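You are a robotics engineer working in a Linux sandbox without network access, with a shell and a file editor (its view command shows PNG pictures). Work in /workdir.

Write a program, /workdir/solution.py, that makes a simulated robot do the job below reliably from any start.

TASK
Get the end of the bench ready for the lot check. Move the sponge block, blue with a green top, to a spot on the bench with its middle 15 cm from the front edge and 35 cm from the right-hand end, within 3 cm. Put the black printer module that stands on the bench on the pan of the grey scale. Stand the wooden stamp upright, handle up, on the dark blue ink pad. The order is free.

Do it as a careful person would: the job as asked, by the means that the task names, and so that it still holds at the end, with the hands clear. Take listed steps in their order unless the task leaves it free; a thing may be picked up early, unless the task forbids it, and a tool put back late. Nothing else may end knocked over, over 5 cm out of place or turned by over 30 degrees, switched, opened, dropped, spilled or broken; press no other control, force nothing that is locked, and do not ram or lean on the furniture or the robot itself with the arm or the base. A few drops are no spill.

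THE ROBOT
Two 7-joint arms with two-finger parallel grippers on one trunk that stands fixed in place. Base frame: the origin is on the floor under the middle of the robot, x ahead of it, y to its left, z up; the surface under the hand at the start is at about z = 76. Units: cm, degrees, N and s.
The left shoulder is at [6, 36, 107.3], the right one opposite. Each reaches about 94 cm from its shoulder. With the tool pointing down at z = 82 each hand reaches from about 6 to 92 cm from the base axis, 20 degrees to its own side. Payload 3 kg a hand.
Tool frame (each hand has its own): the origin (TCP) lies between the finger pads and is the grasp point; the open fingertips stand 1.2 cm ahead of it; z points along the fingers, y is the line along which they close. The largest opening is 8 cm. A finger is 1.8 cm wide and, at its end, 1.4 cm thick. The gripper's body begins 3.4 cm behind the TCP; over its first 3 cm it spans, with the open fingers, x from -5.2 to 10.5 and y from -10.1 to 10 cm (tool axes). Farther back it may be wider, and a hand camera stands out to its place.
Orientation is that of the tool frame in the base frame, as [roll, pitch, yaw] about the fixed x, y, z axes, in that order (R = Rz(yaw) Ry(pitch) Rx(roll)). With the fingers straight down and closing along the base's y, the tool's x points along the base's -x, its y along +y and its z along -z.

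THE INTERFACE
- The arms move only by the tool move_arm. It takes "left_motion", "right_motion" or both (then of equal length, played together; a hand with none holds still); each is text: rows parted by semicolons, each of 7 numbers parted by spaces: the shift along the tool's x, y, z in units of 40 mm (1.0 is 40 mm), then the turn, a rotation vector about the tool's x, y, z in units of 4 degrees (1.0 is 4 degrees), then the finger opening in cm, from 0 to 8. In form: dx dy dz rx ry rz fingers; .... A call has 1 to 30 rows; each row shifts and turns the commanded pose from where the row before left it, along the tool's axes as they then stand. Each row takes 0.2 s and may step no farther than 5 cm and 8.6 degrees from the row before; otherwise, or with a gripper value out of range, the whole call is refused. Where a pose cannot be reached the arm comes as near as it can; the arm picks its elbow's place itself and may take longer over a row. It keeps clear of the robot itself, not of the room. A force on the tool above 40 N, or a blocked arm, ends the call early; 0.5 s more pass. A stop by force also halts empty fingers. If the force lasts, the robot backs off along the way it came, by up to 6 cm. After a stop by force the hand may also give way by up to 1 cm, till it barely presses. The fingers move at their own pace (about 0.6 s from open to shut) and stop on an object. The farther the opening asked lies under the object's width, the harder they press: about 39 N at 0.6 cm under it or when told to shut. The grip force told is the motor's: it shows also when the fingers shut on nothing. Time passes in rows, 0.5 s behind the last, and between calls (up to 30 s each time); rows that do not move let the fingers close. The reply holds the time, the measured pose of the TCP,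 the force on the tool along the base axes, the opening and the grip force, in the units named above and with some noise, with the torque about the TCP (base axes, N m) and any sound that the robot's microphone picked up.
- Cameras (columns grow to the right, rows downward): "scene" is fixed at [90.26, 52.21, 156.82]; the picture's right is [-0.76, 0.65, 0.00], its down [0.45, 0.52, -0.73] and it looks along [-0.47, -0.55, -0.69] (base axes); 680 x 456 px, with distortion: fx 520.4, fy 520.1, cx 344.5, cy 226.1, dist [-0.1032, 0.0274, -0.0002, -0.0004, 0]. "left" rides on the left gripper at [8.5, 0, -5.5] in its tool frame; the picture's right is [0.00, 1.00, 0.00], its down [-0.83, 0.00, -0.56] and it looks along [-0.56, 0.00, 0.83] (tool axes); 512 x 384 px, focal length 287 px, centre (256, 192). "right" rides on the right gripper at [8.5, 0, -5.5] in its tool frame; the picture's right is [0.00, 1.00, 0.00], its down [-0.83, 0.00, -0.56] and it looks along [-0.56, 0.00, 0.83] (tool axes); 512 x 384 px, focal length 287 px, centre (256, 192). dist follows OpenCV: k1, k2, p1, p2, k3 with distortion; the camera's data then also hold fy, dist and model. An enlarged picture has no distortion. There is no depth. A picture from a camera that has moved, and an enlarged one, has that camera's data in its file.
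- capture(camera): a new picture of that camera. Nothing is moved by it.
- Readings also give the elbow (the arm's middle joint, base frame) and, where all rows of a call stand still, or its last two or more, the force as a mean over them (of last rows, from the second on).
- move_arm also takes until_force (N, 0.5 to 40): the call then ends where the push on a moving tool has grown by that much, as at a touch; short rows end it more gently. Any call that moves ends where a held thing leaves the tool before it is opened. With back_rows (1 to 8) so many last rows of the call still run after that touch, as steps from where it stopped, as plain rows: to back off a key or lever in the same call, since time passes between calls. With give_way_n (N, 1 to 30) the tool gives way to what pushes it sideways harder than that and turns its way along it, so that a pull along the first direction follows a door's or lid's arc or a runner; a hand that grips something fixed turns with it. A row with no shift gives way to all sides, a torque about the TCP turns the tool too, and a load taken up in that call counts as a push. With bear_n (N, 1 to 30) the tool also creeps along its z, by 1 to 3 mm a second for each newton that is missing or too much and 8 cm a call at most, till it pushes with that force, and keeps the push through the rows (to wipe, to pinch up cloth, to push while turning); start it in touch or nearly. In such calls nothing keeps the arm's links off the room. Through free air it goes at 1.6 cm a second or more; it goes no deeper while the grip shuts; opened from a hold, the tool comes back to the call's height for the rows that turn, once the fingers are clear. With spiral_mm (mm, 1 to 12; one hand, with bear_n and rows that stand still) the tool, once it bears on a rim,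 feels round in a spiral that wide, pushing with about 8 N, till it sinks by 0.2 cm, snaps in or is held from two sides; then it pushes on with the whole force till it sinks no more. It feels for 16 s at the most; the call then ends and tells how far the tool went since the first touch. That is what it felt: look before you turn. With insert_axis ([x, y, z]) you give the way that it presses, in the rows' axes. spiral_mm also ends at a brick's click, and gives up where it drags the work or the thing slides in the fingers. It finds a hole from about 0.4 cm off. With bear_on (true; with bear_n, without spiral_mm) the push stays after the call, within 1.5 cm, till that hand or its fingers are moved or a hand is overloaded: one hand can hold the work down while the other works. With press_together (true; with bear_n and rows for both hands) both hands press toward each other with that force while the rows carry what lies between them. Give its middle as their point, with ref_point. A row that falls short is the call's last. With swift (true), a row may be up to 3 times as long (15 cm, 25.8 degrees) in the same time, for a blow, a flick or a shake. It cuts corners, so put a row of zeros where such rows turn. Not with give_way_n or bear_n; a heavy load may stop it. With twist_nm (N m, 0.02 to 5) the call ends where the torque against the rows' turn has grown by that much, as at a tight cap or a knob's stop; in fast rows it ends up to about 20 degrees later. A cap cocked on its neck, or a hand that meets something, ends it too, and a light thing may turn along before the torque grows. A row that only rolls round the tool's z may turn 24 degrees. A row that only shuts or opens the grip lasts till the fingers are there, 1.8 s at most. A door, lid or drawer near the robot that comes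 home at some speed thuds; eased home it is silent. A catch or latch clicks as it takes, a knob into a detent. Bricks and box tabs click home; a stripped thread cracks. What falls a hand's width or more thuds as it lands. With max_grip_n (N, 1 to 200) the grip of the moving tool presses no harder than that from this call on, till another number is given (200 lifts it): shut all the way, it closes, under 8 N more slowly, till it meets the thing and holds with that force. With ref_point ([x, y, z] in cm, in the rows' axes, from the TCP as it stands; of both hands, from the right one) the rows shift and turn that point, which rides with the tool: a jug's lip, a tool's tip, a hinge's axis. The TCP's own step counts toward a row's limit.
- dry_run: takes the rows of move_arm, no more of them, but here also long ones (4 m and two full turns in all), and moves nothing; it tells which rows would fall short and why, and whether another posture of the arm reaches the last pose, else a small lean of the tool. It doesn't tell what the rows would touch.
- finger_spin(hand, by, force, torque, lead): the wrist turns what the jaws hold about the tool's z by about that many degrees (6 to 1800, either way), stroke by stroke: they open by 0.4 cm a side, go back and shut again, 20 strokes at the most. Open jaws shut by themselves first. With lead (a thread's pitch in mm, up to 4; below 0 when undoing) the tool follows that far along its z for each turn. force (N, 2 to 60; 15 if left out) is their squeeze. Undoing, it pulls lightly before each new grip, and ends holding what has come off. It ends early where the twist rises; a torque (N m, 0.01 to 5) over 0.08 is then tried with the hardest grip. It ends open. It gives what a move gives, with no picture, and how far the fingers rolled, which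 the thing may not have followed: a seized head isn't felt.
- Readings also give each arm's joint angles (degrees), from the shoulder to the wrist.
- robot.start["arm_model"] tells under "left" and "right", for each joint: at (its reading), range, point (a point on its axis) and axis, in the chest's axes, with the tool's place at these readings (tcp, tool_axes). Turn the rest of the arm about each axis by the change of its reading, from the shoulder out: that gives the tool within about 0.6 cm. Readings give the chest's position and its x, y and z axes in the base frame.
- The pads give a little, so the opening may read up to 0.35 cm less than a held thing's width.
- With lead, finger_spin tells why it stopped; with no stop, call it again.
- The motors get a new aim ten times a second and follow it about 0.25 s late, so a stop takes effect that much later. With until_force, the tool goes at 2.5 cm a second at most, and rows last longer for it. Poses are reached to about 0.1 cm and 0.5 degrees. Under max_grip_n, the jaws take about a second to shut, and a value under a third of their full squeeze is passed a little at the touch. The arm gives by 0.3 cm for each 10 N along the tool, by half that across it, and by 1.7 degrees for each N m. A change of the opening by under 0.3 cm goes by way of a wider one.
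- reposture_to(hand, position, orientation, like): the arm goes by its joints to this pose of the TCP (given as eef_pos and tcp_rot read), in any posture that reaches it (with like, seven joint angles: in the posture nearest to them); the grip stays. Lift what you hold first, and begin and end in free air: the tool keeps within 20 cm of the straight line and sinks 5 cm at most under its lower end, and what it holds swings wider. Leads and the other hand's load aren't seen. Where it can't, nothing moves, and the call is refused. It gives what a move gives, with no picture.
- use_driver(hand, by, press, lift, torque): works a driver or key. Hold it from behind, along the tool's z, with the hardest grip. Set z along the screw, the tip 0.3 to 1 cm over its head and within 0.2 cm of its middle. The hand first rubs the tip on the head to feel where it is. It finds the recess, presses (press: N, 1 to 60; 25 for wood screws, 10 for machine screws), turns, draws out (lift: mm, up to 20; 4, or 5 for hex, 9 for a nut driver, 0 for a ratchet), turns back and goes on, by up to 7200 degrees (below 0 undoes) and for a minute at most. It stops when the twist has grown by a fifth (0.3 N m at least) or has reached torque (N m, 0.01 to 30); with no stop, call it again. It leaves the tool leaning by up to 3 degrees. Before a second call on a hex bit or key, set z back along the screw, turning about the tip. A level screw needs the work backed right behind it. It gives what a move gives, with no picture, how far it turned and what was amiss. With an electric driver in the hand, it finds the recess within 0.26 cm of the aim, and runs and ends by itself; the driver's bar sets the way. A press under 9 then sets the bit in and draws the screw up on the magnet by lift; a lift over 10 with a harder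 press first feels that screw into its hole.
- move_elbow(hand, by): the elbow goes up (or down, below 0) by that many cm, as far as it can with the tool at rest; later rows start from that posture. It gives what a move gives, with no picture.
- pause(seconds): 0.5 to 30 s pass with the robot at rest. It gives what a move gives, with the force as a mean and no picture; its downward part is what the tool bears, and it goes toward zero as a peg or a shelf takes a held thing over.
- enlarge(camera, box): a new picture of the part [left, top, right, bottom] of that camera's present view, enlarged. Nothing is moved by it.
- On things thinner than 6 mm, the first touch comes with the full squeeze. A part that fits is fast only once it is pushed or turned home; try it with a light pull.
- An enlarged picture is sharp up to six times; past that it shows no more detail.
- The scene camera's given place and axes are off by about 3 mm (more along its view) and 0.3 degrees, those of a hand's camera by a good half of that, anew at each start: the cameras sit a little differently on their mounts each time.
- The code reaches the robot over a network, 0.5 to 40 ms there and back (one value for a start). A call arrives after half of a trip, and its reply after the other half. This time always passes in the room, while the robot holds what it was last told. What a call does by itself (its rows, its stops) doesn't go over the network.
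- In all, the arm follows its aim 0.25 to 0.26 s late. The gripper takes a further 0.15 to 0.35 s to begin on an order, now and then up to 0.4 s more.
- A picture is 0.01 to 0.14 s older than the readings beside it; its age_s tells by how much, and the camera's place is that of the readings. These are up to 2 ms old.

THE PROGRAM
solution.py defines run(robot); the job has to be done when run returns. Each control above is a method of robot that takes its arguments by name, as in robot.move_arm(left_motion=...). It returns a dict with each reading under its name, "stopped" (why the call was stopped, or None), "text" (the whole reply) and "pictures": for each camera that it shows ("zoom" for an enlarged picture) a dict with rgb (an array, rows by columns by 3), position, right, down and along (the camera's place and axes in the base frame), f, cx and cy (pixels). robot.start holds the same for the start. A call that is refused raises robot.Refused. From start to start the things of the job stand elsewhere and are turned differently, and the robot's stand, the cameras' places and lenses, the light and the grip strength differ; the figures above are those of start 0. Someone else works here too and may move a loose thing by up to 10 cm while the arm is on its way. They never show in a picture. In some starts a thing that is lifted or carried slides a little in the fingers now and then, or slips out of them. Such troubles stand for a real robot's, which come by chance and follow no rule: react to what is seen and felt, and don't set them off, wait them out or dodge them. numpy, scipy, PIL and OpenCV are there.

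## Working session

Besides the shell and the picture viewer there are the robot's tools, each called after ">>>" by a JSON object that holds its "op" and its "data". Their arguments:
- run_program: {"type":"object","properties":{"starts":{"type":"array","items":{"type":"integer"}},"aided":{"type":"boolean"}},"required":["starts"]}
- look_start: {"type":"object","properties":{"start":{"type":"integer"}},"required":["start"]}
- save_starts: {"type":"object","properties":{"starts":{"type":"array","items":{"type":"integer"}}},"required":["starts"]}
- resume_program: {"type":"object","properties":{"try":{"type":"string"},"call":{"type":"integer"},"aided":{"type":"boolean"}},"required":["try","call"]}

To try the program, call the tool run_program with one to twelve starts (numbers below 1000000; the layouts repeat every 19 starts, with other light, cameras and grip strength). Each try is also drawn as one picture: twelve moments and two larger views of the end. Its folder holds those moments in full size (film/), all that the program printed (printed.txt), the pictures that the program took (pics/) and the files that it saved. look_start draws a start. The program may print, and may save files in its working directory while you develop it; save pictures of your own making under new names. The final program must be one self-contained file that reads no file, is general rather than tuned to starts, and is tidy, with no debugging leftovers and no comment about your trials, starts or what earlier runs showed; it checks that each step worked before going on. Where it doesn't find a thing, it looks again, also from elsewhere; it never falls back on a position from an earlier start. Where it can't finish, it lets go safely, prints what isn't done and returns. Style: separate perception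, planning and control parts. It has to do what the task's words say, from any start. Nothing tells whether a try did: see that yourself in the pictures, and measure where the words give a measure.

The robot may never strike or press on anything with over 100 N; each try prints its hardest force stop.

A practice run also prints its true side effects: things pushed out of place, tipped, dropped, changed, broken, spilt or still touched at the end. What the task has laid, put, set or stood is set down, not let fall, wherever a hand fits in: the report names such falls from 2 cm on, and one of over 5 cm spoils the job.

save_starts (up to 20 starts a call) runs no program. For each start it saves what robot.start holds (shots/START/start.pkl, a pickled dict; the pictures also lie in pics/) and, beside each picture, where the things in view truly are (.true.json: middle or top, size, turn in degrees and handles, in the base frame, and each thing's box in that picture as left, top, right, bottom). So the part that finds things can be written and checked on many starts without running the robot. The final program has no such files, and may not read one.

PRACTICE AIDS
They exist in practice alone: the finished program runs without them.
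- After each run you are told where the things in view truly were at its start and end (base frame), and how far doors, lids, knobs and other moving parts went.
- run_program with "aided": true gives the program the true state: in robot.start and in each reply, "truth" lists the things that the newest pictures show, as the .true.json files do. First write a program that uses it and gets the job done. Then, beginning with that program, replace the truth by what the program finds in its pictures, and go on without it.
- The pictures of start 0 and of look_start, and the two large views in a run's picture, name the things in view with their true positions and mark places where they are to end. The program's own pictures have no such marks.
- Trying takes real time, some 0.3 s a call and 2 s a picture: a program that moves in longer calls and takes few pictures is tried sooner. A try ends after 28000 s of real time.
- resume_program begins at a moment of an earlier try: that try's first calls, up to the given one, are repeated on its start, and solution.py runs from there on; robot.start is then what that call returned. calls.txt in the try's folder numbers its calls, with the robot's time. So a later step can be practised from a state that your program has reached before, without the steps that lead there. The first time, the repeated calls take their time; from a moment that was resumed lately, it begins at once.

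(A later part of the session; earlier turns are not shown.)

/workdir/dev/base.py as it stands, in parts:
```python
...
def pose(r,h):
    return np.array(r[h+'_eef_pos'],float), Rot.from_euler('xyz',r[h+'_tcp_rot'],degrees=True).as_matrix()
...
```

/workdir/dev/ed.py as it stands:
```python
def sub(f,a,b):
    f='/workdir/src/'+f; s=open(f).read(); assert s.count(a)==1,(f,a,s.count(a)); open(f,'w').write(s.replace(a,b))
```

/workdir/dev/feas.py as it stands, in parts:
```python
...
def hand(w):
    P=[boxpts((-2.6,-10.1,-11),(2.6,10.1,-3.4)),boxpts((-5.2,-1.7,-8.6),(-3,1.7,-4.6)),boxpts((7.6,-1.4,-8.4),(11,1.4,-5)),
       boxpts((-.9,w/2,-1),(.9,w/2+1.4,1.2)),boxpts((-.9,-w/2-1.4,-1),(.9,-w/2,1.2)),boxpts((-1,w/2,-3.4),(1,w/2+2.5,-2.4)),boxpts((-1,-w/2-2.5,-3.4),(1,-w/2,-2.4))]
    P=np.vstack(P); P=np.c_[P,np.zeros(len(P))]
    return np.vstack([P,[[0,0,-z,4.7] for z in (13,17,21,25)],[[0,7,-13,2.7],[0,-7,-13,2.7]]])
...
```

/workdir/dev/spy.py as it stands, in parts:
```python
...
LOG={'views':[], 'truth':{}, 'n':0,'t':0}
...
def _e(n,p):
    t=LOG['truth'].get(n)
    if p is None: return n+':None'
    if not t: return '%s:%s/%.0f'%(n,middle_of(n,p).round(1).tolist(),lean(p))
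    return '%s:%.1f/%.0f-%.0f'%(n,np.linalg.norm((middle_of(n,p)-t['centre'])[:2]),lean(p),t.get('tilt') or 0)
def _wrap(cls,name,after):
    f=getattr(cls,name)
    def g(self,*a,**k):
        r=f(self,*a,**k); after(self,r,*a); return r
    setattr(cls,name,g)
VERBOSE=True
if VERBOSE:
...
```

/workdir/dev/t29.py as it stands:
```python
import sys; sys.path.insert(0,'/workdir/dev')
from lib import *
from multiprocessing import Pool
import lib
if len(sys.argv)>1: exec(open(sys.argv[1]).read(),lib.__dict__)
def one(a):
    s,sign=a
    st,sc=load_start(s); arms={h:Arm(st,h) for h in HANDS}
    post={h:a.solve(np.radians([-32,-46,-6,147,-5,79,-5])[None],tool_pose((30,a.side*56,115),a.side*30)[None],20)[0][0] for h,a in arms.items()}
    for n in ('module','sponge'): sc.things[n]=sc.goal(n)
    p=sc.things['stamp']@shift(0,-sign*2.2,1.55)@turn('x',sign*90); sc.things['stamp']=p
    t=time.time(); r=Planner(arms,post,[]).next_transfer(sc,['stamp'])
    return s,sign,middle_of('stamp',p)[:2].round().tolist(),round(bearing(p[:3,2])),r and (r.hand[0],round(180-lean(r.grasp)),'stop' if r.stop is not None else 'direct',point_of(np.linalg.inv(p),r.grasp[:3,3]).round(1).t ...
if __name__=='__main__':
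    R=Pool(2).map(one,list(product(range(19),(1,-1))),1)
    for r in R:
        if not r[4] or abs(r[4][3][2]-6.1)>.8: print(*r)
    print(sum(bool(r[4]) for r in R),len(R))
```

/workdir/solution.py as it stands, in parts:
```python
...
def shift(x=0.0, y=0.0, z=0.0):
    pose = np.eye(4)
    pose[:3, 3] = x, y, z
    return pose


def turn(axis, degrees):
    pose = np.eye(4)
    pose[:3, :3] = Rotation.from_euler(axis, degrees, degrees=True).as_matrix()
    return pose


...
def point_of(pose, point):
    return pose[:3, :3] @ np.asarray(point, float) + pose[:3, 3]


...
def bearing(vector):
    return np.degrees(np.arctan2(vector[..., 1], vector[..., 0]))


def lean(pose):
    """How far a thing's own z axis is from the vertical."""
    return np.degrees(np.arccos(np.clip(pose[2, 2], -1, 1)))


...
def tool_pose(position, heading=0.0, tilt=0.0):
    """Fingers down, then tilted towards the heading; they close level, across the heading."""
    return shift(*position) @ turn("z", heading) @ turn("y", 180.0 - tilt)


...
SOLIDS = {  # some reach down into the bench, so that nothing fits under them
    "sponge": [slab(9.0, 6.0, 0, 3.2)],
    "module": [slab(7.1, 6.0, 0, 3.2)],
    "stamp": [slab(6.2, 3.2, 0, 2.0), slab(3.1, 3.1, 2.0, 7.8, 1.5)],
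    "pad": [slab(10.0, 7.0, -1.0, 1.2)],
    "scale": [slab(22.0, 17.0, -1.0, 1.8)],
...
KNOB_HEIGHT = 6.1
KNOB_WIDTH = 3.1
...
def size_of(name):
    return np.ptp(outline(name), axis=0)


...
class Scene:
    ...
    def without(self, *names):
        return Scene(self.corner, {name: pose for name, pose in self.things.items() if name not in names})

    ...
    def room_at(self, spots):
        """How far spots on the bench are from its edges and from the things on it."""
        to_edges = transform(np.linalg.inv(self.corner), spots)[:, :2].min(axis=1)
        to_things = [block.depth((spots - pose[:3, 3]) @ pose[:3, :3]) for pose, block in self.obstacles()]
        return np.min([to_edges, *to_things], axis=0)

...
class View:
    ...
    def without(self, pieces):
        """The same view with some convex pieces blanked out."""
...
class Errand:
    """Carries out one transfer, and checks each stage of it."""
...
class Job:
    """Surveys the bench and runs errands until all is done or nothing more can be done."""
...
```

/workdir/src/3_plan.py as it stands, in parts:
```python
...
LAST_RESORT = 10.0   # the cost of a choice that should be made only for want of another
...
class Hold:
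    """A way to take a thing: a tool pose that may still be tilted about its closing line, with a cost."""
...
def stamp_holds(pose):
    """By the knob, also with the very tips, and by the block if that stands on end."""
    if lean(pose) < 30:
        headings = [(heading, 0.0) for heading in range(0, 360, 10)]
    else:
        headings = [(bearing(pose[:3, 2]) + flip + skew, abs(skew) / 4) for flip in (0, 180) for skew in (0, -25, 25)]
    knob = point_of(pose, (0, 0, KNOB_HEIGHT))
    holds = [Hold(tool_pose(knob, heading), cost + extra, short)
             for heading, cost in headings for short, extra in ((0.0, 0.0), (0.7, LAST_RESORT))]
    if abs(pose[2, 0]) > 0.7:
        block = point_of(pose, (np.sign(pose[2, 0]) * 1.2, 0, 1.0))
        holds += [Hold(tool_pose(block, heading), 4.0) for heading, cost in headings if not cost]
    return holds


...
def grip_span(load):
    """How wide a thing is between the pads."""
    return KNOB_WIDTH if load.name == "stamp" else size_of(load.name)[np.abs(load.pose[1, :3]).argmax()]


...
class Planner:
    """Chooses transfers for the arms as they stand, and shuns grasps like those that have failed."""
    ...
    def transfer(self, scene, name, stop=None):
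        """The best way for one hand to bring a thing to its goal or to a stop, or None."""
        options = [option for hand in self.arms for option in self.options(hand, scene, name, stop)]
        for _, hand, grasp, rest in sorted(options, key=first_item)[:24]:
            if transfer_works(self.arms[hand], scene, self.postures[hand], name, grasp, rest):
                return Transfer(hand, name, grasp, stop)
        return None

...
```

```bash
cd /workdir; cat > /tmp/e.py <<'E'
import sys; sys.path.insert(0,'/workdir/dev')
from ed import sub
sub('3_plan.py','''    """By the knob, also with the very tips, and by the block if that stands on end."""''','''    """By the knob, also with the very tips; a fallen stamp also by an end of its block."""''')
sub('3_plan.py','''        holds += [Hold(tool_pose(block, heading), 4.0) for heading, cost in headings if not cost]
''','''        holds += [Hold(tool_pose(block, bearing(pose[:3, 2]) + flip), 4.0) for flip in (0, 180)]
    if abs(pose[2, 1]) > 0.7:
        holds += [Hold(tool_pose(point_of(pose, (end, 0, 0.7)), bearing(pose[:3, 2]) + flip), LAST_RESORT, 0.3)
                  for end in (-2.4, 2.4) for flip in (90, 270)]
''')
sub('3_plan.py','''    return KNOB_WIDTH if load.name == "stamp" else size_of(load.name)[np.abs(load.pose[1, :3]).argmax()]
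''','''    if load.name == "stamp" and np.linalg.inv(load.pose)[2, 3] > KNOB_HEIGHT / 2:
        return KNOB_WIDTH
    block = SOLIDS[load.name][0]
    return np.subtract(block.high, block.low)[np.abs(load.pose[1, :3]).argmax()]
''')
E
python /tmp/e.py; OMP_NUM_THREADS=1 python dev/t29.py
cat > dev/sab4.py <<'E'


# ---- development only: lay the stamp on its side once, then allow only block-end holds for one pick ----
STEPS={'stamp':STEPS['stamp']}
_S={'phase':0}; _holds=stamp_holds; _next=Job.next_transfer
def stamp_holds(pose):
    h=_holds(pose)
    return [x for x in h if x.short==0.3] if _S['phase']==1 and abs(pose[2,1])>.7 and (pose is _S['scene'].things.get('stamp')) else h
def _nt(self):
    _S['scene']=self.scene
    if _S['phase']==0:
        P=Planner({h.name:h.arm for h in self.hands},{h.name:h.joints for h in self.hands},[]); r=np.random.default_rng(int(self.hands[0].robot.start['pictures']['scene']['f']*7717))
        for k in range(60):
            spot=np.array([r.uniform(66,86),r.uniform(-12,14),76.])
            if self.scene.without('stamp').room_at(spot[None])[0]<9: continue
            t=P.transfer(self.scene,'stamp',shift(*spot)@turn('z',r.uniform(0,360))@shift(0,3,1.55)@turn('x',90))
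            if t: _S['phase']=1; return t
    return _next(self)
Job.next_transfer=_nt
_take=Errand.take
def _tk(self):
    if _S['phase']==1 and lean(self.rest)>45: _S['phase']=2
    _take(self)
Errand.take=_tk
def _att(s,r,t):
    T=LOG['truth'].get(t.name) or {}
    print(' ',t.name[:3],t.hand[0],'tilt%.0f'%(180-lean(t.grasp)),'stop' if t.stop is not None else '','->',_e(t.name,s.scene.things.get(t.name)),np.round(T.get('centre',0),1).tolist(),T.get('yaw'))
_wrap(Job,'attempt',_att)
_wrap(Hand,'grip',lambda s,r,n:print('  grip',s.width))
E
(cat src/[0-9]_*.py; sed 's/^VERBOSE=True/VERBOSE=False/' dev/spy.py; cat dev/sab4.py) > solution.py
```

```text
1 -1 [90.0, -10.0] 32 None 6
2 1 [90.0, 3.0] 20 None 6
3 1 [93.0, -2.0] -68 None 5
3 -1 [89.0, 10.0] 112 ('l', 37, 'stop', [-2.6, -0.2, 0.7]) 2
4 -1 [82.0, 7.0] 70 None 6
5 -1 [92.0, 0.0] -19 None 6
6 -1 [93.0, -8.0] -30 None 5
7 1 [90.0, -8.0] 1 None 5
7 -1 [78.0, -8.0] -179 ('r', 0, 'stop', [-2.4, -0.3, 0.7]) 2
10 1 [87.0, -7.0] -26 ('r', 15, 'stop', [-2.5, 0.3, 0.7]) 3
11 -1 [78.0, -15.0] -85 ('r', 0, 'stop', [2.4, -0.3, 0.7]) 3
12 1 [90.0, 15.0] 101 ('l', 37, 'stop', [2.6, 0.2, 0.7]) 2
12 -1 [92.0, 4.0] -79 ('l', 45, 'stop', [2.6, -0.2, 0.7]) 3
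13 1 [89.0, -12.0] -19 None 5
14 -1 [87.0, -4.0] -69 ('r', 22, 'stop', [2.5, -0.3, 0.7]) 4
15 1 [76.0, -10.0] -56 ('r', 8, 'stop', [2.4, 0.3, 0.7]) 2
16 -1 [83.0, 17.0] 78 None 6
17 1 [61.0, -14.0] -83 ('l', 22, 'stop', [2.3, 0.3, 0.7]) 3
17 -1 [60.0, -2.0] 97 None 5
18 1 [89.0, -5.0] -62 ('r', 30, 'stop', [-2.6, 0.3, 0.7]) 2
28 38
```

>>> {"op": "run_program", "data": {"starts": [77,78,82,85], "aided": true}}

```text
start 77: the program ran to its end; ended at 251 s after 90 calls; force stops 0; side effects: none; picture: runs/039_start77/film.png
truly, at the start (base frame, cm): sponge middle [78.1, 29.0, 77.6]; packing end top [65.0, 15.0, 76.0], turned -90.0 degrees; tested printer module middle [44.1, 3.3, 77.6], turned -39.0 degrees; kitchen scale pan top [68.8, -30.0, 77.8], turned -90.0 degrees; rubber stamp middle [85.3, -13.1, 79.9], turned -58.0 degrees; ink pad middle [63.5, -10.2, 76.6], turned 152.0 degrees; kitchen scale tare button middle [58.4, -35.5, 77.9], slid to -0.0 (shut 0.0, open 0.2); kitchen scale middle [67.0, -30.0, 76.9], turned -90.0 degrees; anti-static brush middle [77.8, 37.3, 77.0], turned -10.0 degrees; lot card middle [73.0, 3.0, 76.0], turned -86.0 degrees; spray bottle middle [92.0, 17.0, 89.5], turned -110.0 degrees; reject bin middle [63.5, 56.0, 78.7], turned -90.0 degrees
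truly, at the end (base frame, cm): sponge middle [78.1, 29.0, 77.6]; packing end top [65.0, 15.0, 76.0], turned -90.0 degrees; tested printer module middle [44.1, 3.3, 77.6], turned -39.0 degrees; kitchen scale pan top [68.8, -30.0, 77.8], turned -90.0 degrees; rubber stamp middle [63.6, -10.6, 81.1], turned -43.0 degrees; ink pad middle [63.5, -10.2, 76.6], turned 152.0 degrees
truly, parts that move: kitchen scale tare button slides from 0 (shut) to 2 (open) mm: -0 at the start, -0 to -0 on the way, -0 at the end; spray bottle trigger turns from 0 (shut) to 20 (open) degrees: -0 at the start, -0 to -0 on the way, -0 at the end
  grip 3.02
  sta r tilt60 stop -> stamp:0.3/90-89 [70.9, 9.2, 77.6] 140.0
  grip 1.66
  sta l tilt0 stop -> stamp:0.2/90-90 [70.1, 7.9, 77.6] 0.0
  grip 3.0
  sta l tilt15  -> stamp:0.2/0-0 [63.6, -10.6, 81.1] -43.0
The bench is ready for the lot check.

start 78: the program ran to its end; ended at 234 s after 89 calls; force stops 0; side effects: none; picture: runs/039_start78/film.png
truly, at the start (base frame, cm): sponge middle [55.0, 19.0, 77.6]; packing end top [65.0, 20.0, 76.0], turned -90.0 degrees; tested printer module middle [42.2, 27.0, 77.6], turned -6.0 degrees; kitchen scale pan top [68.8, -25.0, 77.8], turned -90.0 degrees; rubber stamp middle [84.0, 1.1, 79.9], turned 110.0 degrees; ink pad middle [54.9, -3.1, 76.6], turned -88.0 degrees; kitchen scale middle [67.0, -25.0, 76.9], turned -90.0 degrees; kitchen scale tare button middle [58.4, -30.5, 77.9], slid to -0.0 (shut 0.0, open 0.2); spray bottle trigger middle [93.3, 25.4, 98.5], turned to -0.0 degrees (shut 0.0, open 20.0); anti-static brush middle [77.9, 42.3, 77.0], turned -10.0 degrees; spray bottle middle [92.0, 22.0, 89.5], turned -110.0 degrees; lot card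 middle [73.0, 8.0, 76.0], turned -86.0 degrees; reject bin middle [63.5, 61.0, 78.7], turned -90.0 degrees
truly, at the end (base frame, cm): sponge middle [55.0, 19.0, 77.6]; packing end top [65.0, 20.0, 76.0], turned -90.0 degrees; tested printer module middle [42.2, 27.0, 77.6], turned -6.0 degrees; kitchen scale pan top [68.8, -25.0, 77.8], turned -90.0 degrees; rubber stamp middle [54.8, -2.9, 81.1], turned 107.0 degrees; ink pad middle [54.9, -3.1, 76.6], turned -88.0 degrees
truly, parts that move: kitchen scale tare button slides from 0 (shut) to 2 (open) mm: -0 at the start, -0 to -0 on the way, -0 at the end; spray bottle trigger turns from 0 (shut) to 20 (open) degrees: -0 at the start, -0 to -0 on the way, -0 at the end
  grip 3.03
  sta l tilt60 stop -> stamp:0.2/90-89 [69.6, 3.9, 77.6] 151.0
  grip 1.69
  sta l tilt0 stop -> stamp:0.2/90-89 [69.9, 7.8, 77.6] 180.0
  grip 3.02
  sta l tilt15  -> stamp:0.2/0-0 [54.8, -2.9, 81.1] 107.0
The bench is ready for the lot check.

start 82: the program ran to its end; ended at 263 s after 108 calls; force stops 0; side effects: none; picture: runs/039_start82/film.png
truly, at the start (base frame, cm): sponge middle [71.6, 26.4, 77.6]; packing end top [70.0, 25.0, 76.0], turned -90.0 degrees; tested printer module middle [45.0, 18.6, 77.6], turned -162.0 degrees; kitchen scale pan top [73.8, -20.0, 77.8], turned -90.0 degrees; rubber stamp middle [87.3, -5.1, 79.9], turned -120.0 degrees; ink pad middle [61.7, -1.1, 76.6], turned -79.0 degrees; kitchen scale tare button middle [63.4, -25.5, 77.9], slid to -0.0 (shut 0.0, open 0.2); kitchen scale middle [72.0, -20.0, 76.9], turned -90.0 degrees; anti-static brush middle [82.8, 47.3, 77.0], turned -10.0 degrees; lot card middle [78.0, 13.0, 76.0], turned -86.0 degrees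; reject bin middle [68.5, 66.0, 78.7], turned -90.0 degrees; spray bottle trigger middle [98.3, 30.4, 98.5], turned to -0.0 degrees (shut 0.0, open 20.0); spray bottle middle [97.0, 27.0, 89.5], turned -110.0 degrees
truly, at the end (base frame, cm): sponge middle [71.6, 26.4, 77.6]; packing end top [70.0, 25.0, 76.0], turned -90.0 degrees; tested printer module middle [45.0, 18.6, 77.6], turned -162.0 degrees; kitchen scale pan top [73.8, -20.0, 77.8], turned -90.0 degrees; rubber stamp middle [61.6, -1.6, 81.1], turned -75.0 degrees; ink pad middle [61.7, -1.1, 76.6], turned -79.0 degrees
truly, parts that move: kitchen scale tare button slides from 0 (shut) to 2 (open) mm: -0 at the start, -0 to -0 on the way, -0 at the end; spray bottle trigger turns from 0 (shut) to 20 (open) degrees: -0 at the start, -0 to -0 on the way, -0 at the end
  grip 3.03
The stamp needs another look: there is no clear way to set it down
  sta l tilt45 stop -> stamp:0.4/0-0 [87.3, -5.0, 79.9] -120.0
  grip 3.03
  [46 t=118] stopped in row 8 (right hand): the held thing left the tool; the commanded pose is now the
The stamp needs another look: it slipped out of the fingers
  sta r tilt30  -> stamp:0.3/0-0 [87.4, -5.3, 79.9] -125.0
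  grip 3.04
The stamp needs another look: it slides in the fingers
  sta r tilt30  -> stamp:0.3/0-0 [87.6, -5.5, 79.9] -121.0
  grip 3.03
  sta r tilt30  -> stamp:0.4/0-0 [61.6, -1.6, 81.1] -75.0
The bench is ready for the lot check.

start 85: the program ran to its end; ended at 208 s after 86 calls; force stops 0; side effects: none; picture: runs/039_start85/film.png
truly, at the start (base frame, cm): sponge middle [60.0, 45.4, 77.6]; packing end top [60.0, 25.0, 76.0], turned -90.0 degrees; tested printer module middle [43.9, 25.8, 77.6], turned 11.0 degrees; kitchen scale pan top [63.8, -20.0, 77.8], turned -90.0 degrees; rubber stamp middle [71.0, 1.7, 79.9], turned -89.0 degrees; ink pad middle [48.9, 14.2, 76.6], turned 55.0 degrees; kitchen scale tare button middle [53.4, -25.5, 77.9], slid to -0.0 (shut 0.0, open 0.2); kitchen scale middle [62.0, -20.0, 76.9], turned -90.0 degrees; lot card middle [68.0, 13.0, 76.0], turned -86.0 degrees; anti-static brush middle [72.9, 47.3, 77.0], turned -10.0 degrees; spray bottle trigger middle [88.3, 30.4, 98.5], turned to -0.0 degrees (shut 0.0, open 20.0)
truly, at the end (base frame, cm): sponge middle [60.0, 45.4, 77.6]; packing end top [60.0, 25.0, 76.0], turned -90.0 degrees; tested printer module middle [43.9, 25.8, 77.6], turned 11.0 degrees; kitchen scale pan top [63.8, -20.0, 77.8], turned -90.0 degrees; rubber stamp middle [48.6, 14.4, 81.1], turned 55.0 degrees; ink pad middle [48.9, 14.2, 76.6], turned 55.0 degrees
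truly, parts that move: kitchen scale tare button slides from 0 (shut) to 2 (open) mm: -0 at the start, -0 to -0 on the way, -0 at the end; spray bottle trigger turns from 0 (shut) to 20 (open) degrees: -0 at the start, -0 to -0 on the way, -0 at the end
  grip 3.06
  sta l tilt67 stop -> stamp:0.3/90-89 [73.1, 9.5, 77.6] -23.0
The stamp needs another look: stopped in row 10 (left hand): the force on the tool changed by as much as was asked; the commanded pose now lies on the row's line, as far along as the tool got
  sta l tilt0 stop -> stamp:0.3/90-89 [72.9, 9.6, 77.6] -21.0
  grip 3.0
  sta l tilt15  -> stamp:0.1/0-0 [48.6, 14.4, 81.1] 55.0
The bench is ready for the lot check.
```

```bash
cd /workdir; ls; ls src dev; wc -l src/*; cat src/0_*.py src/1_*.py
```

```text
dev
pics
runs
shots
solution.py
src
src_bak1
src_bak2
src_bak3
src_bak4
src_bak5
src_bak6
src_bak7
start0
dev:
aided.py
b.png
base.py
colors.pkl
colors.py
data.py
e1.py
e2.py
ed.py
events.py
evid.py
feas.py
final_v5.py
g.png
kin0.py
lib.py
m_left.jpg
m_right.jpg
m_scene0.png
m_scene1.png
m_scene2.png
m_scene3.png
m_scene4.png
meas.py
mont.py
o.png
offline.py
ortho.py
pan.py
probe1.py
probe2.py
probe3.py
r123.py
r125.py
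rep.py
s.png
sab2.py
sab3.py
sab4.py
sabotage.py
scatter.py
shelf.py
shim.py
show.py
shw.py
spy.py
t.png
t1.py
t10.py
t11.py
t12.py
t13.py
t14.py
t15.py
t15b.py
t16.py
t17.py
t18.py
t19.py
t2.py
t20.py
t21.py
t22.py
t23.py
t24.py
t25.py
t26.py
t27.py
t28.py
t29.py
t3.py
t4.py
t5.py
t6.py
t7.py
t8.py
t9.py
tclose.py
tdrop.py
tfalse.py
theld.py
tile.py
tmc.py
tplan.py
tq.py
truthscene.py
tsupport.py
tsurvey.py

src:
0_head.py
1_shapes.py
2_see.py
3_plan.py
4_control.py
5_job.py
   91 src/0_head.py
  132 src/1_shapes.py
  382 src/2_see.py
  461 src/3_plan.py
  103 src/4_control.py
  253 src/5_job.py
 1422 total
"""Get the end of the bench ready for the lot check.

The sponge goes to a measured spot on the bench, the printer module on the pan of the
scale, and the stamp upright on the ink pad. The program works in rounds: survey the bench
with the hand cameras, pick a step that is not done, plan it, carry it out, survey again.

Parts: shapes and geometry, perception, planning, control, the job.
Lengths are in cm, angles in degrees (joint angles in radians), poses are 4 x 4 matrices.
"""
from contextlib import suppress
from copy import copy
from dataclasses import dataclass, field
from itertools import product
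from operator import itemgetter

import cv2
import numpy as np
from scipy.spatial.transform import Rotation

BENCH_Z = 76.0
SPONGE_SPOT = (15.0, 35.0)  # from the front edge, from the right-hand end
SUPPORT = {"sponge": None, "module": "scale", "stamp": "pad"}  # what each has to end on
HANDS = ("left", "right")

first_item = itemgetter(0)


class Setback(Exception):
    """A step did not go as planned; the bench has to be looked at afresh."""


# ======================================================================================
# Geometry
# ======================================================================================

def shift(x=0.0, y=0.0, z=0.0):
    pose = np.eye(4)
    pose[:3, 3] = x, y, z
    return pose


def turn(axis, degrees):
    pose = np.eye(4)
    pose[:3, :3] = Rotation.from_euler(axis, degrees, degrees=True).as_matrix()
    return pose


def transform(pose, points):
    return np.asarray(points, float) @ np.swapaxes(pose[..., :3, :3], -1, -2) + pose[..., None, :3, 3]


def point_of(pose, point):
    return pose[:3, :3] @ np.asarray(point, float) + pose[:3, 3]


def rotation_between(a, b):
    """The turn, in base axes, that takes pose a to pose b."""
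    return Rotation.from_matrix(b[..., :3, :3] @ np.swapaxes(a[..., :3, :3], -1, -2))


def distance(a, b):
    return np.linalg.norm(a[..., :3, 3] - b[..., :3, 3], axis=-1)


def bearing(vector):
    return np.degrees(np.arctan2(vector[..., 1], vector[..., 0]))


def lean(pose):
    """How far a thing's own z axis is from the vertical."""
    return np.degrees(np.arccos(np.clip(pose[2, 2], -1, 1)))


def wrap(degrees, period=360.0):
    return (degrees + period / 2) % period - period / 2


def tool_pose(position, heading=0.0, tilt=0.0):
    """Fingers down, then tilted towards the heading; they close level, across the heading."""
    return shift(*position) @ turn("z", heading) @ turn("y", 180.0 - tilt)


def box_corners(low, high):
    return np.array(list(product(*zip(low, high))), float)


def box_edges(low, high, spacing=2.0):
    """Points along the twelve edges of a box."""
    ticks = [np.linspace(a, b, int(np.ceil((b - a) / spacing)) + 1) for a, b in zip(low, high)]
    grid = np.array(list(product(*ticks)))
    return grid[(np.isclose(grid, low) | np.isclose(grid, high)).sum(axis=1) >= 2]


# ======================================================================================
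# Shapes. A thing's origin is the middle of its foot, x along its long side, z up.
# ======================================================================================

@dataclass(frozen=True)
class Block:
    """A box with rounded edges."""
    low: tuple
    high: tuple
    radius: float = 0.0

    def depth(self, points):
        """Signed distance of points, given in the block's frame."""
        low, high = np.array(self.low), np.array(self.high)
        out = np.abs(points - (low + high) / 2) - (high - low) / 2 + self.radius
        return np.linalg.norm(np.maximum(out, 0), axis=-1) + np.minimum(out.max(axis=-1), 0) - self.radius


def slab(length, width, bottom, top, radius=0.0):
    return Block((-length / 2, -width / 2, bottom), (length / 2, width / 2, top), radius)


SOLIDS = {  # some reach down into the bench, so that nothing fits under them
    "sponge": [slab(9.0, 6.0, 0, 3.2)],
    "module": [slab(7.1, 6.0, 0, 3.2)],
    "stamp": [slab(6.2, 3.2, 0, 2.0), slab(3.1, 3.1, 2.0, 7.8, 1.5)],
    "pad": [slab(10.0, 7.0, -1.0, 1.2)],
    "scale": [slab(22.0, 17.0, -1.0, 1.8)],
    "brush": [slab(10.5, 2.1, 0, 2.1)],
    "bin": [slab(17.0, 12.5, 0, 5.5)],
    "bottle": [slab(10.5, 5.8, -3.0, 12.5, 2.4), slab(8.0, 5.0, 8.5, 15.5, 2.2), slab(4.4, 4.0, 10.0, 24.0, 1.8),
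               Block((-5.9, -1.5, 19.6), (4.1, 1.5, 27.1), 0.5)],
}
MODULE_PROFILE = ((-1.5, 0), (0.85, 0), (2.6, 1.05), (2.6, 2.7), (2.3, 3.15), (-2.45, 3.15), (-2.95, 2.65),
                  (-2.95, 1.55), (-2.4, 0.5))
MODULE_HULL = np.array([(x, y, z) for x in np.linspace(-3.35, 3.35, 7) for y, z in MODULE_PROFILE])
KNOB_HEIGHT = 6.1
KNOB_WIDTH = 3.1
PAN_CENTRE = (1.8, 0.0, 1.8)  # x points away from the display
PAD_CENTRE = (0.0, 0.0, 1.2)

# Parts of the bench itself, measured from its front right corner.
POST = Block((66.5, 18.5, 0), (71.5, 23.5, 120))
SHELF = Block((78, 15, 45), (125, 300, 57))
CONTROL_BOX = Block((48, 94, 0), (64, 125, 10))


def size_of(name):
    return np.ptp(outline(name), axis=0)


def outline(name):
    return np.vstack([box_edges(block.low, block.high) for block in SOLIDS[name]])


def middle_of(name, pose):
    return point_of(pose, (0, 0, size_of(name)[2] / 2))


def moved(name, old, new):
    return np.linalg.norm(middle_of(name, new) - middle_of(name, old))


def solid_around(name, pose, margin):
    """The corners of a box round a thing."""
    points = outline(name)
    return transform(pose, box_corners(points.min(axis=0) - margin, points.max(axis=0) + margin))


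def gripper_blocks(opening):
    """The gripper in its tool frame: finger pads, finger stems, body, casing, camera."""
    blocks = []
    for side in (-1, 1):
        for half, reach, back, front in ((0.9, 1.4, -1.0, 1.2), (1.05, 2.5, -3.4, -2.2)):
            inner, outer = sorted((side * opening / 2, side * (opening / 2 + reach)))
            blocks.append(Block((-half, inner, back), (half, outer, front)))
    return blocks + [Block((-2.7, -10.1, -14.0), (2.7, 10.1, -3.4)), Block((-5.2, -1.7, -8.6), (-2.7, 1.7, -4.6)),
                     Block((7.6, -1.4, -8.4), (11.0, 1.4, -5.0))]


@dataclass
class Scene:
    """What is known of the bench: its front right corner and the poses of the things on it."""
    corner: np.ndarray = None
    things: dict = field(default_factory=dict)
    floor: float = BENCH_Z

    def without(self, *names):
        return Scene(self.corner, {name: pose for name, pose in self.things.items() if name not in names})

    def around(self, name, pose):
        """The scene for close work on a thing in some pose: what it rests on there is the floor."""
        spot = middle_of(name, pose)
        return Scene(self.corner, self.without(name, self.support_under(spot)).things, self.ground(spot))

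    def obstacles(self):
        found = [(pose, block) for name, pose in self.things.items() for block in SOLIDS[name]]
        if self.corner is not None:
            found += [(self.corner, block) for block in (POST, SHELF, CONTROL_BOX)]
        return found

    def room_at(self, spots):
        """How far spots on the bench are from its edges and from the things on it."""
        to_edges = transform(np.linalg.inv(self.corner), spots)[:, :2].min(axis=1)
        to_things = [block.depth((spots - pose[:3, 3]) @ pose[:3, :3]) for pose, block in self.obstacles()]
        return np.min([to_edges, *to_things], axis=0)

    def ways_from_supports(self, spot):
        """For the scale and the pad, the shortest way from it to a spot; none for a spot over it."""
        for name in ("scale", "pad"):
            if name in self.things:
                pose, block = self.things[name], SOLIDS[name][0]
                local = (spot[:2] - pose[:2, 3]) @ pose[:2, :2]
                yield name, pose[:2, :2] @ (local - np.clip(local, block.low[:2], block.high[:2]))

    def support_under(self, spot):
        """The scale or the pad, if one of them lies under a spot."""
        return next((name for name, way in self.ways_from_supports(spot) if not way.any()), None)

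    def ground(self, spot):
        name = self.support_under(spot)
        return BENCH_Z + (SOLIDS[name][0].high[2] if name else 0.0)

    def goal(self, name):
        """Where the middle of a thing's foot has to end, with the turn of what it rests on."""
        if name == "sponge":
            return self.corner @ shift(*SPONGE_SPOT)
        if name == "module":
            return self.things["scale"] @ shift(*PAN_CENTRE)
        return self.things["pad"] @ shift(*PAD_CENTRE)
```

```bash
cd /workdir; cat src/2_see.py
```

```text
# ======================================================================================
# Perception. Each thing's known shape is fitted to the pixels of its colours in all views.
# ======================================================================================

# A pixel's shade is log(red / green), log(blue / green) and log(green / the bench's green),
# with the camera's colour cast taken out. A colour is a range of each of the three.
BENCH_SHADE = (-0.82, 0.13)
SHADE_BLUR = (0.06, 0.04, 0.12)
COLOURS = {
    "teal": ((-1.3, -0.3), (0.0, 0.22), (-9, 9)),
    "green": ((-0.75, -0.15), (-0.6, -0.11), (-1.6, 0.4)),
    "bright green": ((-1.6, -0.15), (-0.9, -0.03), (-0.5, 9)),
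    "pale green": ((-0.25, -0.04), (-0.15, -0.01), (0.0, 9)),
    "blue": ((-0.75, -0.1), (0.24, 0.7), (-2.0, 0.3)),
    "violet": ((-0.36, 0.2), (0.23, 0.7), (-1.6, 0.4)),
    "wood": ((0.04, 0.6), (-0.8, -0.12), (-1.8, 0.7)),
    "shaded wood": ((-0.11, 0.6), (-0.8, -0.18), (-1.8, -0.25)),
    "maroon": ((0.15, 0.8), (-0.25, 0.15), (-2.0, -0.2)),
    "red": ((0.35, 9), (-0.25, 0.3), (-9, 9)),
    "yellow": ((-0.2, 0.4), (-9, -0.4), (-9, 9)),
    "grey": ((-0.21, 0.14), (-0.14, 0.16), (-0.45, 9)),
    "charcoal": ((-0.48, 0.25), (-0.1, 0.22), (-9, -0.12)),
    "black": ((-0.38, 0.25), (-0.1, 0.3), (-9, -0.45)),
    "deep shade": ((-0.6, 0.25), (-0.1, 0.3), (-9, -1.1)),
}
EDGE_SLOPE = 0.06  # change of log brightness per pixel that counts as an edge
EDGE_WEIGHT = 2.0
FIT_MOVES = np.array([(1, 0, 0), (0, 1, 0), (0.7, 0.7, 0), (0.7, -0.7, 0), (0, 0, 14)])  # x, y, turn
SLOPES = np.array([turn("y", degrees) for degrees in range(0, 45, 3)])  # at which a thing may lean on an edge
EXPECTED_BONUS = 1.14  # from afar, a thing is taken to rest as before unless another attitude scores this much better
WORK_AREA = (2, 2), (74, 110)  # from the bench's front right corner


def box(length, width, bottom, top, x=0.0, y=0.0, spacing=99.0):
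    """The corners of a box, and more points along its edges if a spacing is given."""
    low, high = (x - length / 2, y - width / 2, bottom), (x + length / 2, y + width / 2, top)
    return box_edges(low, high, spacing)


def turned(*rings):
    """Points on a round or oval body, from its rings: (height, radius) or (height, two radii)."""
    angles = np.linspace(0, 2 * np.pi, 12, endpoint=False)
    return np.array([(ring[1] * np.cos(a), ring[-1] * np.sin(a), ring[0]) for ring in rings for a in angles])


@dataclass(eq=False)
class Part:
    """Convex pieces of a thing that show certain colours."""
    colours: tuple
    pieces: list
    weight: float = 1.0
    foreign: float = 0.35  # how much a colour counts against it that is neither its own nor the bench's


@dataclass
class Attitude:
    """A way to rest: a turn from the upright, and a weight that makes up for a poorer match of the shape."""
    pose: np.ndarray
    weight: float = 1.0


UPRIGHT, ON_SIDE = Attitude(np.eye(4)), Attitude(turn("x", 90))


@dataclass
class Look:
    """How a thing appears."""
    body: Part
    quality: float          # of a good fit
    marks: tuple = ()       # small parts that tell its front from its back
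    edges: tuple = ()       # pairs of points on the sharp edges of its top
    attitudes: tuple = (UPRIGHT,)
    lookalikes: tuple = ()  # things that could be taken for it


BENCH = Part(("teal",), [])
LOOKS = {
    "bin": Look(Part(("red",), [box(17, 12.5, 0, 5.5)]), 0.8),
    "scale": Look(Part(("grey",), [np.vstack([box(22, 14, 0.5, 1.8), box(19, 17, 0.5, 1.8)])]), 0.75,
                  marks=(Part(("pale green",), [box(2.6, 6.0, 1.8, 1.8, x=-8.6)]),)),
    "pad": Look(Part(("violet",), [box(9.8, 6.8, 0, 1.1)], foreign=0.0), 0.45),
    "sponge": Look(Part(("green", "blue"), [box(9, 6, 0, 3.2, spacing=1.6)]), 0.8, attitudes=(UPRIGHT, ON_SIDE)),
    "stamp": Look(Part(("wood", "shaded wood", "maroon"),
                       [box(6.0, 3.0, 0.2, 1.9, spacing=0.8), turned((2.0, 0.85), (4.2, 0.7)),
                        turned((4.0, 0.7), (5.4, 1.4), (6.1, 1.52), (6.9, 1.35), (7.4, 0.9), (7.75, 0.3))]), 0.4,
                  attitudes=(UPRIGHT, ON_SIDE, Attitude(turn("y", 108))), lookalikes=("bin",)),
    "module": Look(Part(("black", "deep shade", "yellow"), [MODULE_HULL]), 0.25,
                   marks=(Part(("bright green",), [box(4.0, 0.5, 3.15, 3.15, y=2.3)], weight=3.0),),
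                   edges=(*(((x, -2.4, 3.15), (x, 2.3, 3.15)) for x in (-3.25, 3.25)),
                          *(((x, 1.1, 3.15), (x, 2.4, 3.15)) for x in (-2.9, 2.9)),
                          ((-3.0, -2.75, 2.7), (3.0, -2.75, 2.7)), ((-2.8, 2.0, 3.15), (2.8, 2.0, 3.15))),
                   attitudes=(UPRIGHT, ON_SIDE, Attitude(turn("x", -25), weight=1.055),
                              *(Attitude(turn(*tip)) for tip in (("x", 27), ("x", -90), ("y", 90), ("y", -90)))),
                   lookalikes=("bin", "stamp")),
    "brush": Look(Part(("charcoal",), [box(10.3, 0.7, 0, 0.9, y=-0.55), box(3.8, 1.1, 0.2, 0.7, x=3.0, y=0.4)]), 0.8,
                  lookalikes=("bin", "module")),
    "bottle": Look(Part(("grey",), [turned((10, 5.2, 2.9), (12, 4.5, 2.6), (14, 3.3, 2.3), (16, 2.2, 1.9)),
                                    turned((16, 2.2, 1.9), (18, 1.4), (20, 1.4)), box(8.8, 2.8, 22.5, 26.5, x=-0.4)]),
                   0.65, lookalikes=("scale",)),
}


def shades_of(rgb):
    red, green, blue = np.moveaxis(np.log(np.asarray(rgb, np.float32) + 8), -1, 0)
    shades = np.stack([red - green, blue - green, green])
    bench = shades[:, (shades[0] < -0.45) & (np.abs(shades[1] - BENCH_SHADE[1]) < 0.14) & (green > 4)]
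    if bench.shape[1] < 2000:
        return shades - np.float32((0, 0, np.median(green)))[:, None, None]
    cast = np.clip(np.percentile(bench[0], 25) - BENCH_SHADE[0], -0.08, 0.1), np.median(bench[1]) - BENCH_SHADE[1]
    return shades - np.float32((*cast, np.median(bench[2])))[:, None, None]


def grain_of(brightness):
    """For each pixel, the course of the edges near it, as the cosine and sine of twice their angle."""
    smooth = cv2.GaussianBlur(brightness, (0, 0), 0.8)
    slope = cv2.Sobel(smooth, -1, 1, 0, scale=1 / 8) + 1j * cv2.Sobel(smooth, -1, 0, 1, scale=1 / 8)
    grain = -slope ** 2 / (np.abs(slope) ** 2 + EDGE_SLOPE ** 2)
    return cv2.GaussianBlur(np.float32(np.dstack([grain.real, grain.imag])), (0, 0), 1.5)


class View:
    """A hand camera's picture, less what the fingers cover."""

    def __init__(self, picture, tool, opening):
        self.origin = np.array(picture["position"], float)
        self.axes = np.array([picture["right"], picture["down"], picture["along"]], float)
        self.focal, self.centre = picture["f"], np.array([picture["cx"], picture["cy"]])
        self.shades = shades_of(picture["rgb"])
        self.grain = grain_of(self.shades[2])
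        self.cache = {}
        fingers = [np.vstack([box(2.0, 1.6, -0.6, 1.25, y=side * (opening / 2 + 0.75)),
                              box(2.6, 3.2, -3.4, -3.4, y=side * (opening / 2 + 1.7))]) for side in (-1, 1)]
        self.clear = np.ones(self.shades.shape[1:], np.float32)
        self.clear = self.without([transform(tool, finger) for finger in fingers]).clear

    def project(self, points):
        """Pixels of points; those behind the camera land far outside the picture."""
        seen = (points - self.origin) @ self.axes.T
        return self.centre + self.focal * seen[..., :2] / np.maximum(seen[..., 2:], 0.5)

    def silhouette(self, pieces, margin=0):
        """The window of the picture that convex pieces cover, and their mask in it."""
        outlines = [self.project(piece) for piece in pieces]
        every, limit = np.concatenate(outlines), self.clear.shape[::-1]
        low = np.clip(every.min(axis=0) - margin, 0, limit).astype(int)
        high = np.clip(every.max(axis=0) + margin + 2, 0, limit).astype(int)
        mask = np.zeros((high - low)[::-1], np.uint8)
        for pixels in outlines if mask.size else ():
            cv2.fillConvexPoly(mask, cv2.convexHull(((pixels - low) * 16).astype(np.int32)), 1, shift=4)
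        return (slice(low[1], high[1]), slice(low[0], high[0])), mask

    def without(self, pieces):
        """The same view with some convex pieces blanked out."""
        view = copy(self)
        view.clear, view.cache = self.clear.copy(), {}
        for piece in pieces:
            window, mask = self.silhouette([piece])
            view.clear[window] *= 1 - mask
        return view

    def on_bench(self, corner):
        """The same view with the floor, the robot and the bench's control box blanked out."""
        rows, columns = np.indices(self.clear.shape)
        rays = np.dstack([columns - self.centre[0], rows - self.centre[1], np.full(rows.shape, self.focal)]) @ self.axes
        ground = self.origin + rays * (BENCH_Z - self.origin[2]) / np.minimum(rays[..., 2:], -1.0)
        view = self.without([transform(corner, box_corners(CONTROL_BOX.low, CONTROL_BOX.high))])
        view.clear *= (transform(np.linalg.inv(corner), ground)[..., :2] > 0).all(axis=-1)
        return view

    def likeness(self, colour):
        """0 to 1 for each pixel."""
        inside = [np.minimum(shade - low, high - shade) / blur
                  for shade, (low, high), blur in zip(self.shades, COLOURS[colour], SHADE_BLUR)]
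        return np.clip(0.5 + np.minimum.reduce(inside) / 2, 0, 1)

    def evidence(self, part):
        """For each pixel: 1 in a part's colours, -1 on the bare bench, 0 where blanked out."""
        if part not in self.cache:
            own = np.maximum.reduce([self.likeness(colour) for colour in part.colours])
            against = part.foreign + (1 - part.foreign) * self.likeness("teal")
            self.cache[part] = (own - (1 - own) * against) * self.clear
        return self.cache[part]

    def sample(self, image, points):
        pixels = self.project(points).astype(np.float32)
        return cv2.remap(image, pixels[..., 0], pixels[..., 1], cv2.INTER_LINEAR)

    def edge_match(self, edges):
        """How well the picture's edges run along some lines, counted as strips of pixels 1 cm wide."""
        points = np.linspace(edges[:, 0], edges[:, 1], 12, axis=1)
        grain = (self.sample(self.grain, points) * self.sample(self.clear, points)[..., None]).mean(axis=1) @ (1, 1j)
        course = (self.project(edges[:, 1]) - self.project(edges[:, 0])) @ (1, 1j)
        width = self.focal / np.linalg.norm(edges[0, 0] - self.origin)
        return width * (grain * np.abs(course) * np.exp(-2j * np.angle(course))).real.sum()


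def grid_of(low, high, spacing):
    x, y = np.meshgrid(*(np.arange(a, b, spacing) for a, b in zip(low, high)), indexing="ij")
    return np.dstack([x, y, np.zeros_like(x)])


def overhead(views, part, points):
    """The evidence for a part at a grid of points, as a mean over the views that show them."""
    total = sum(view.sample(view.evidence(part), points) for view in views)
    return total / np.maximum(sum(view.sample(view.clear, points) for view in views), 1)


def climb(score, place, moves, step, last):
    """Raise a score by the given moves, in ever smaller steps; returns the score and the place."""
    best = score(place)
    while step >= last:
        before = best
        for move in (*moves, *-moves):
            value = score(place + step * move)
            if value > best:
                best, place = value, place + step * move
        step *= 1.0 if best > before else 0.5
    return best, place


def find_corner(views):
    """The bench's front right corner, or None. It is first taken as the tip of the quarter plane
    that holds the most bench, then fitted to the two edges."""
    grid = grid_of((4, -70), (62, 12), 0.5)
    held = overhead(views, BENCH, grid + (0, 0, BENCH_Z))[::-1, ::-1].cumsum(axis=0).cumsum(axis=1)[::-1, ::-1]
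    tip = grid[np.unravel_index(held.argmax(), held.shape)]
    bands = (grid_of((0.1, 2), (2.5, 70), 0.2), (-1, 1, 1)), (grid_of((2, 0.1), (35, 2.5), 0.2), (1, -1, 1))

    def frame(place):
        return shift(*place[:2], BENCH_Z) @ turn("z", place[2])

    def contrasts(place):
        return [overhead(views, BENCH, transform(frame(place), band)).mean()
                - overhead(views, BENCH, transform(frame(place), band * mirror)).mean() for band, mirror in bands]

    _, place = climb(lambda place: sum(contrasts(place)), tip, np.eye(3), 1.0, 0.03)
    return frame(place) if min(contrasts(place)) > 0.6 else None


class Finder:
    """Fits one thing to some views. A place is (x, y) of the thing's middle and its turn."""

    def __init__(self, views, scene, name, expected=None):
        self.scene, self.name, self.look = scene, name, LOOKS[name]
        self.attitudes = np.array([attitude.pose for attitude in self.look.attitudes])
        self.weights = np.array([attitude.weight for attitude in self.look.attitudes])
        if expected is not None:
            self.weights[np.argmax(self.attitudes[:, 2, :3] @ expected[2, :3])] *= EXPECTED_BONUS
        blanks = [solid_around(other, scene.things[other], 1.5) for other in self.look.lookalikes
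                  if other in scene.things]
        self.views = [view.without(blanks) for view in views]
        self.middle = middle_of(name, np.eye(4))
        self.points = np.vstack([*self.look.body.pieces, (0, 0, 0)])

    def pose_at(self, place, attitude):
        """The pose of the thing at a place: on the bench, on the scale or the pad, or leaning on an edge of these."""
        cos, sin = np.cos(np.radians(place[2])), np.sin(np.radians(place[2]))
        pose = np.array([(cos, -sin, 0, 0), (sin, cos, 0, 0), (0, 0, 1, 0), (0, 0, 0, 1)]) @ attitude
        ways = self.scene.ways_from_supports(place) if self.name in SUPPORT else ()
        support, way = min(ways, key=lambda item: item[1] @ item[1], default=(None, None))
        if support is None or way @ way > 25:
            return self.settled(pose, place, BENCH_Z)
        block = SOLIDS[support][0]
        if not way.any():
            return self.settled(pose, place, BENCH_Z + block.high[2])
        towards = turn("z", bearing(way))
        poses = self.settled(towards @ SLOPES @ towards.T @ pose, place, BENCH_Z)
        depths = block.depth(transform(np.linalg.inv(self.scene.things[support]) @ poses, self.points))
        return poses[(depths.min(axis=1) > -0.4).argmax()]

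    def settled(self, poses, place, ground):
        """Poses shifted so that the thing's middle is over a place and its lowest point on the ground."""
        poses[..., :2, 3] = place[:2] - poses[..., :2, :3] @ self.middle
        poses[..., 2, 3] = ground - (poses[..., 2, :3] @ self.points.T).min(axis=-1)
        return poses

    def score(self, pose, with_edges=False):
        total = 0.0
        for part in (self.look.body, *self.look.marks):
            pieces = [transform(pose, piece) for piece in part.pieces]
            for view in self.views:
                window, mask = view.silhouette(pieces)
                total += part.weight * (view.evidence(part)[window] * mask).sum()
        if with_edges and self.look.edges:
            total += EDGE_WEIGHT * sum(view.edge_match(transform(pose, self.look.edges)) for view in self.views)
        return total

    def quality(self, pose):
        """About 1 if the thing's colours fill its outline and end there; 0 if it is hardly in view."""
        pieces = [transform(pose, piece) for piece in self.look.body.pieces]
        total = area = shown = 0.0
        for view in self.views:
            whole = cv2.contourArea(cv2.convexHull(view.project(np.vstack(pieces)).astype(np.float32)))
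            rim = int(np.clip(np.sqrt(whole) / 8, 2, 20))
            window, mask = view.silhouette(pieces, margin=rim)
            if mask.any():
                around = cv2.dilate(mask, np.ones((2 * rim + 1, 2 * rim + 1), np.uint8)) - mask
                evidence, visible = view.evidence(self.look.body)[window], (view.clear[window] * mask).sum()
                total += (evidence * mask).sum() - (np.maximum(evidence, 0) * around).sum()
                area += visible
                shown += visible / max(whole, 1.0)
        return total / max(area, 1.0) / self.look.quality * min(shown / 0.4, 1.0)

    def refine(self, place, attitude, fine=False):
        return climb(lambda place: self.score(self.pose_at(place, attitude), fine), place, FIT_MOVES,
                     *((0.4, 0.04) if fine else (1.0, 0.2)))

    def fit_as(self, spot, attitude):
        """The best score and place near a spot, over all turns."""
        places = [np.array((*spot, yaw)) for yaw in range(0, 360, 30)]
        _, place = self.refine(max(places, key=lambda place: self.score(self.pose_at(place, attitude))), attitude)
        rough = sorted((self.refine(place + (0, 0, yaw), attitude) for yaw in range(0, 360, 90)), key=first_item)
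        return max((self.refine(place, attitude, fine=True) for _, place in rough[-2:]), key=first_item)

    def fit_at(self, spot):
        """The best pose near a spot, over all ways to rest."""
        fits = [self.fit_as(spot, attitude) for attitude in self.attitudes]
        _, lead = max(fits, key=first_item)
        scores, places = zip(*(max(fit, self.refine(lead, attitude, fine=True), key=first_item)
                               for fit, attitude in zip(fits, self.attitudes)))
        best = np.argmax(self.weights * scores)
        return self.pose_at(places[best], self.attitudes[best])

    def spots(self):
        """The spots on the bench where the thing's colours are thickest, the best first."""
        grid = transform(self.scene.corner, grid_of(*WORK_AREA, 1.0))
        heights = [piece[:, 2].mean() for piece in self.look.body.pieces]
        colour = sum(overhead(self.views, self.look.body, grid + (0, 0, height)) for height in heights) / len(heights)
        colour = cv2.GaussianBlur(np.maximum(colour, 0), (0, 0), size_of(self.name)[1] / 3)
        peaks = (colour == cv2.dilate(colour, np.ones((9, 9), np.uint8))) & (colour > 0.05)
        return grid[peaks][np.argsort(-colour[peaks])[:8], :2]

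    def search(self, likely_spots=()):
        """The thing's pose, wherever it is on the bench, or None."""
        best, least = None, 0.6
        for spot in (*likely_spots, *self.spots()):
            pose = self.fit_at(spot)
            quality = self.quality(pose)
            if quality > least:
                best, least = pose, quality
            if least > 0.85:
                break
        return best


def read_scene(views, before):
    """The scene that the views show, and the names of the things that they do not show.
    A thing of the job that has stayed as it was keeps its known pose, which may have been
    measured from nearer. A thing that does not show stays where it was last seen."""
    scene = Scene(find_corner(views) if before.corner is None else before.corner)
    if scene.corner is None:
        return scene, set(LOOKS)
    views, unseen = [view.on_bench(scene.corner) for view in views], set()
    for name in LOOKS:
        old = before.things.get(name)
        new = Finder(views, scene, name, before.things.get(name, np.eye(4))).search()
        if new is None:
            unseen.add(name)
            pose = old
        elif name in SUPPORT and old is not None and moved(name, old, new) < 1.2 and abs(lean(old) - lean(new)) < 40:
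            pose = old
        else:
            pose = new
        if pose is not None:
            scene.things[name] = pose
    return scene, unseen


def locate(view, scene, name, expected):
    """A thing's pose from one near view, or None."""
    return Finder([view.on_bench(scene.corner)], scene, name).search([middle_of(name, expected)[:2]])


def relocate_support(view, scene, name):
    """The new pose of the scale or the pad, if a view of part of it clearly shows that it has moved."""
    finder, old = Finder([view.on_bench(scene.corner)], scene, name), scene.things[name]
    new = max((finder.fit_at(spot) for spot in (old[:2, 3], *finder.spots()[:2])), key=finder.score)
    if finder.score(new) < max(1500, finder.score(old) / 0.85) or distance(old, new) < 1.0:
        return None
    return new if new[:3, 0] @ old[:3, 0] > 0 else new @ turn("z", 180)
```

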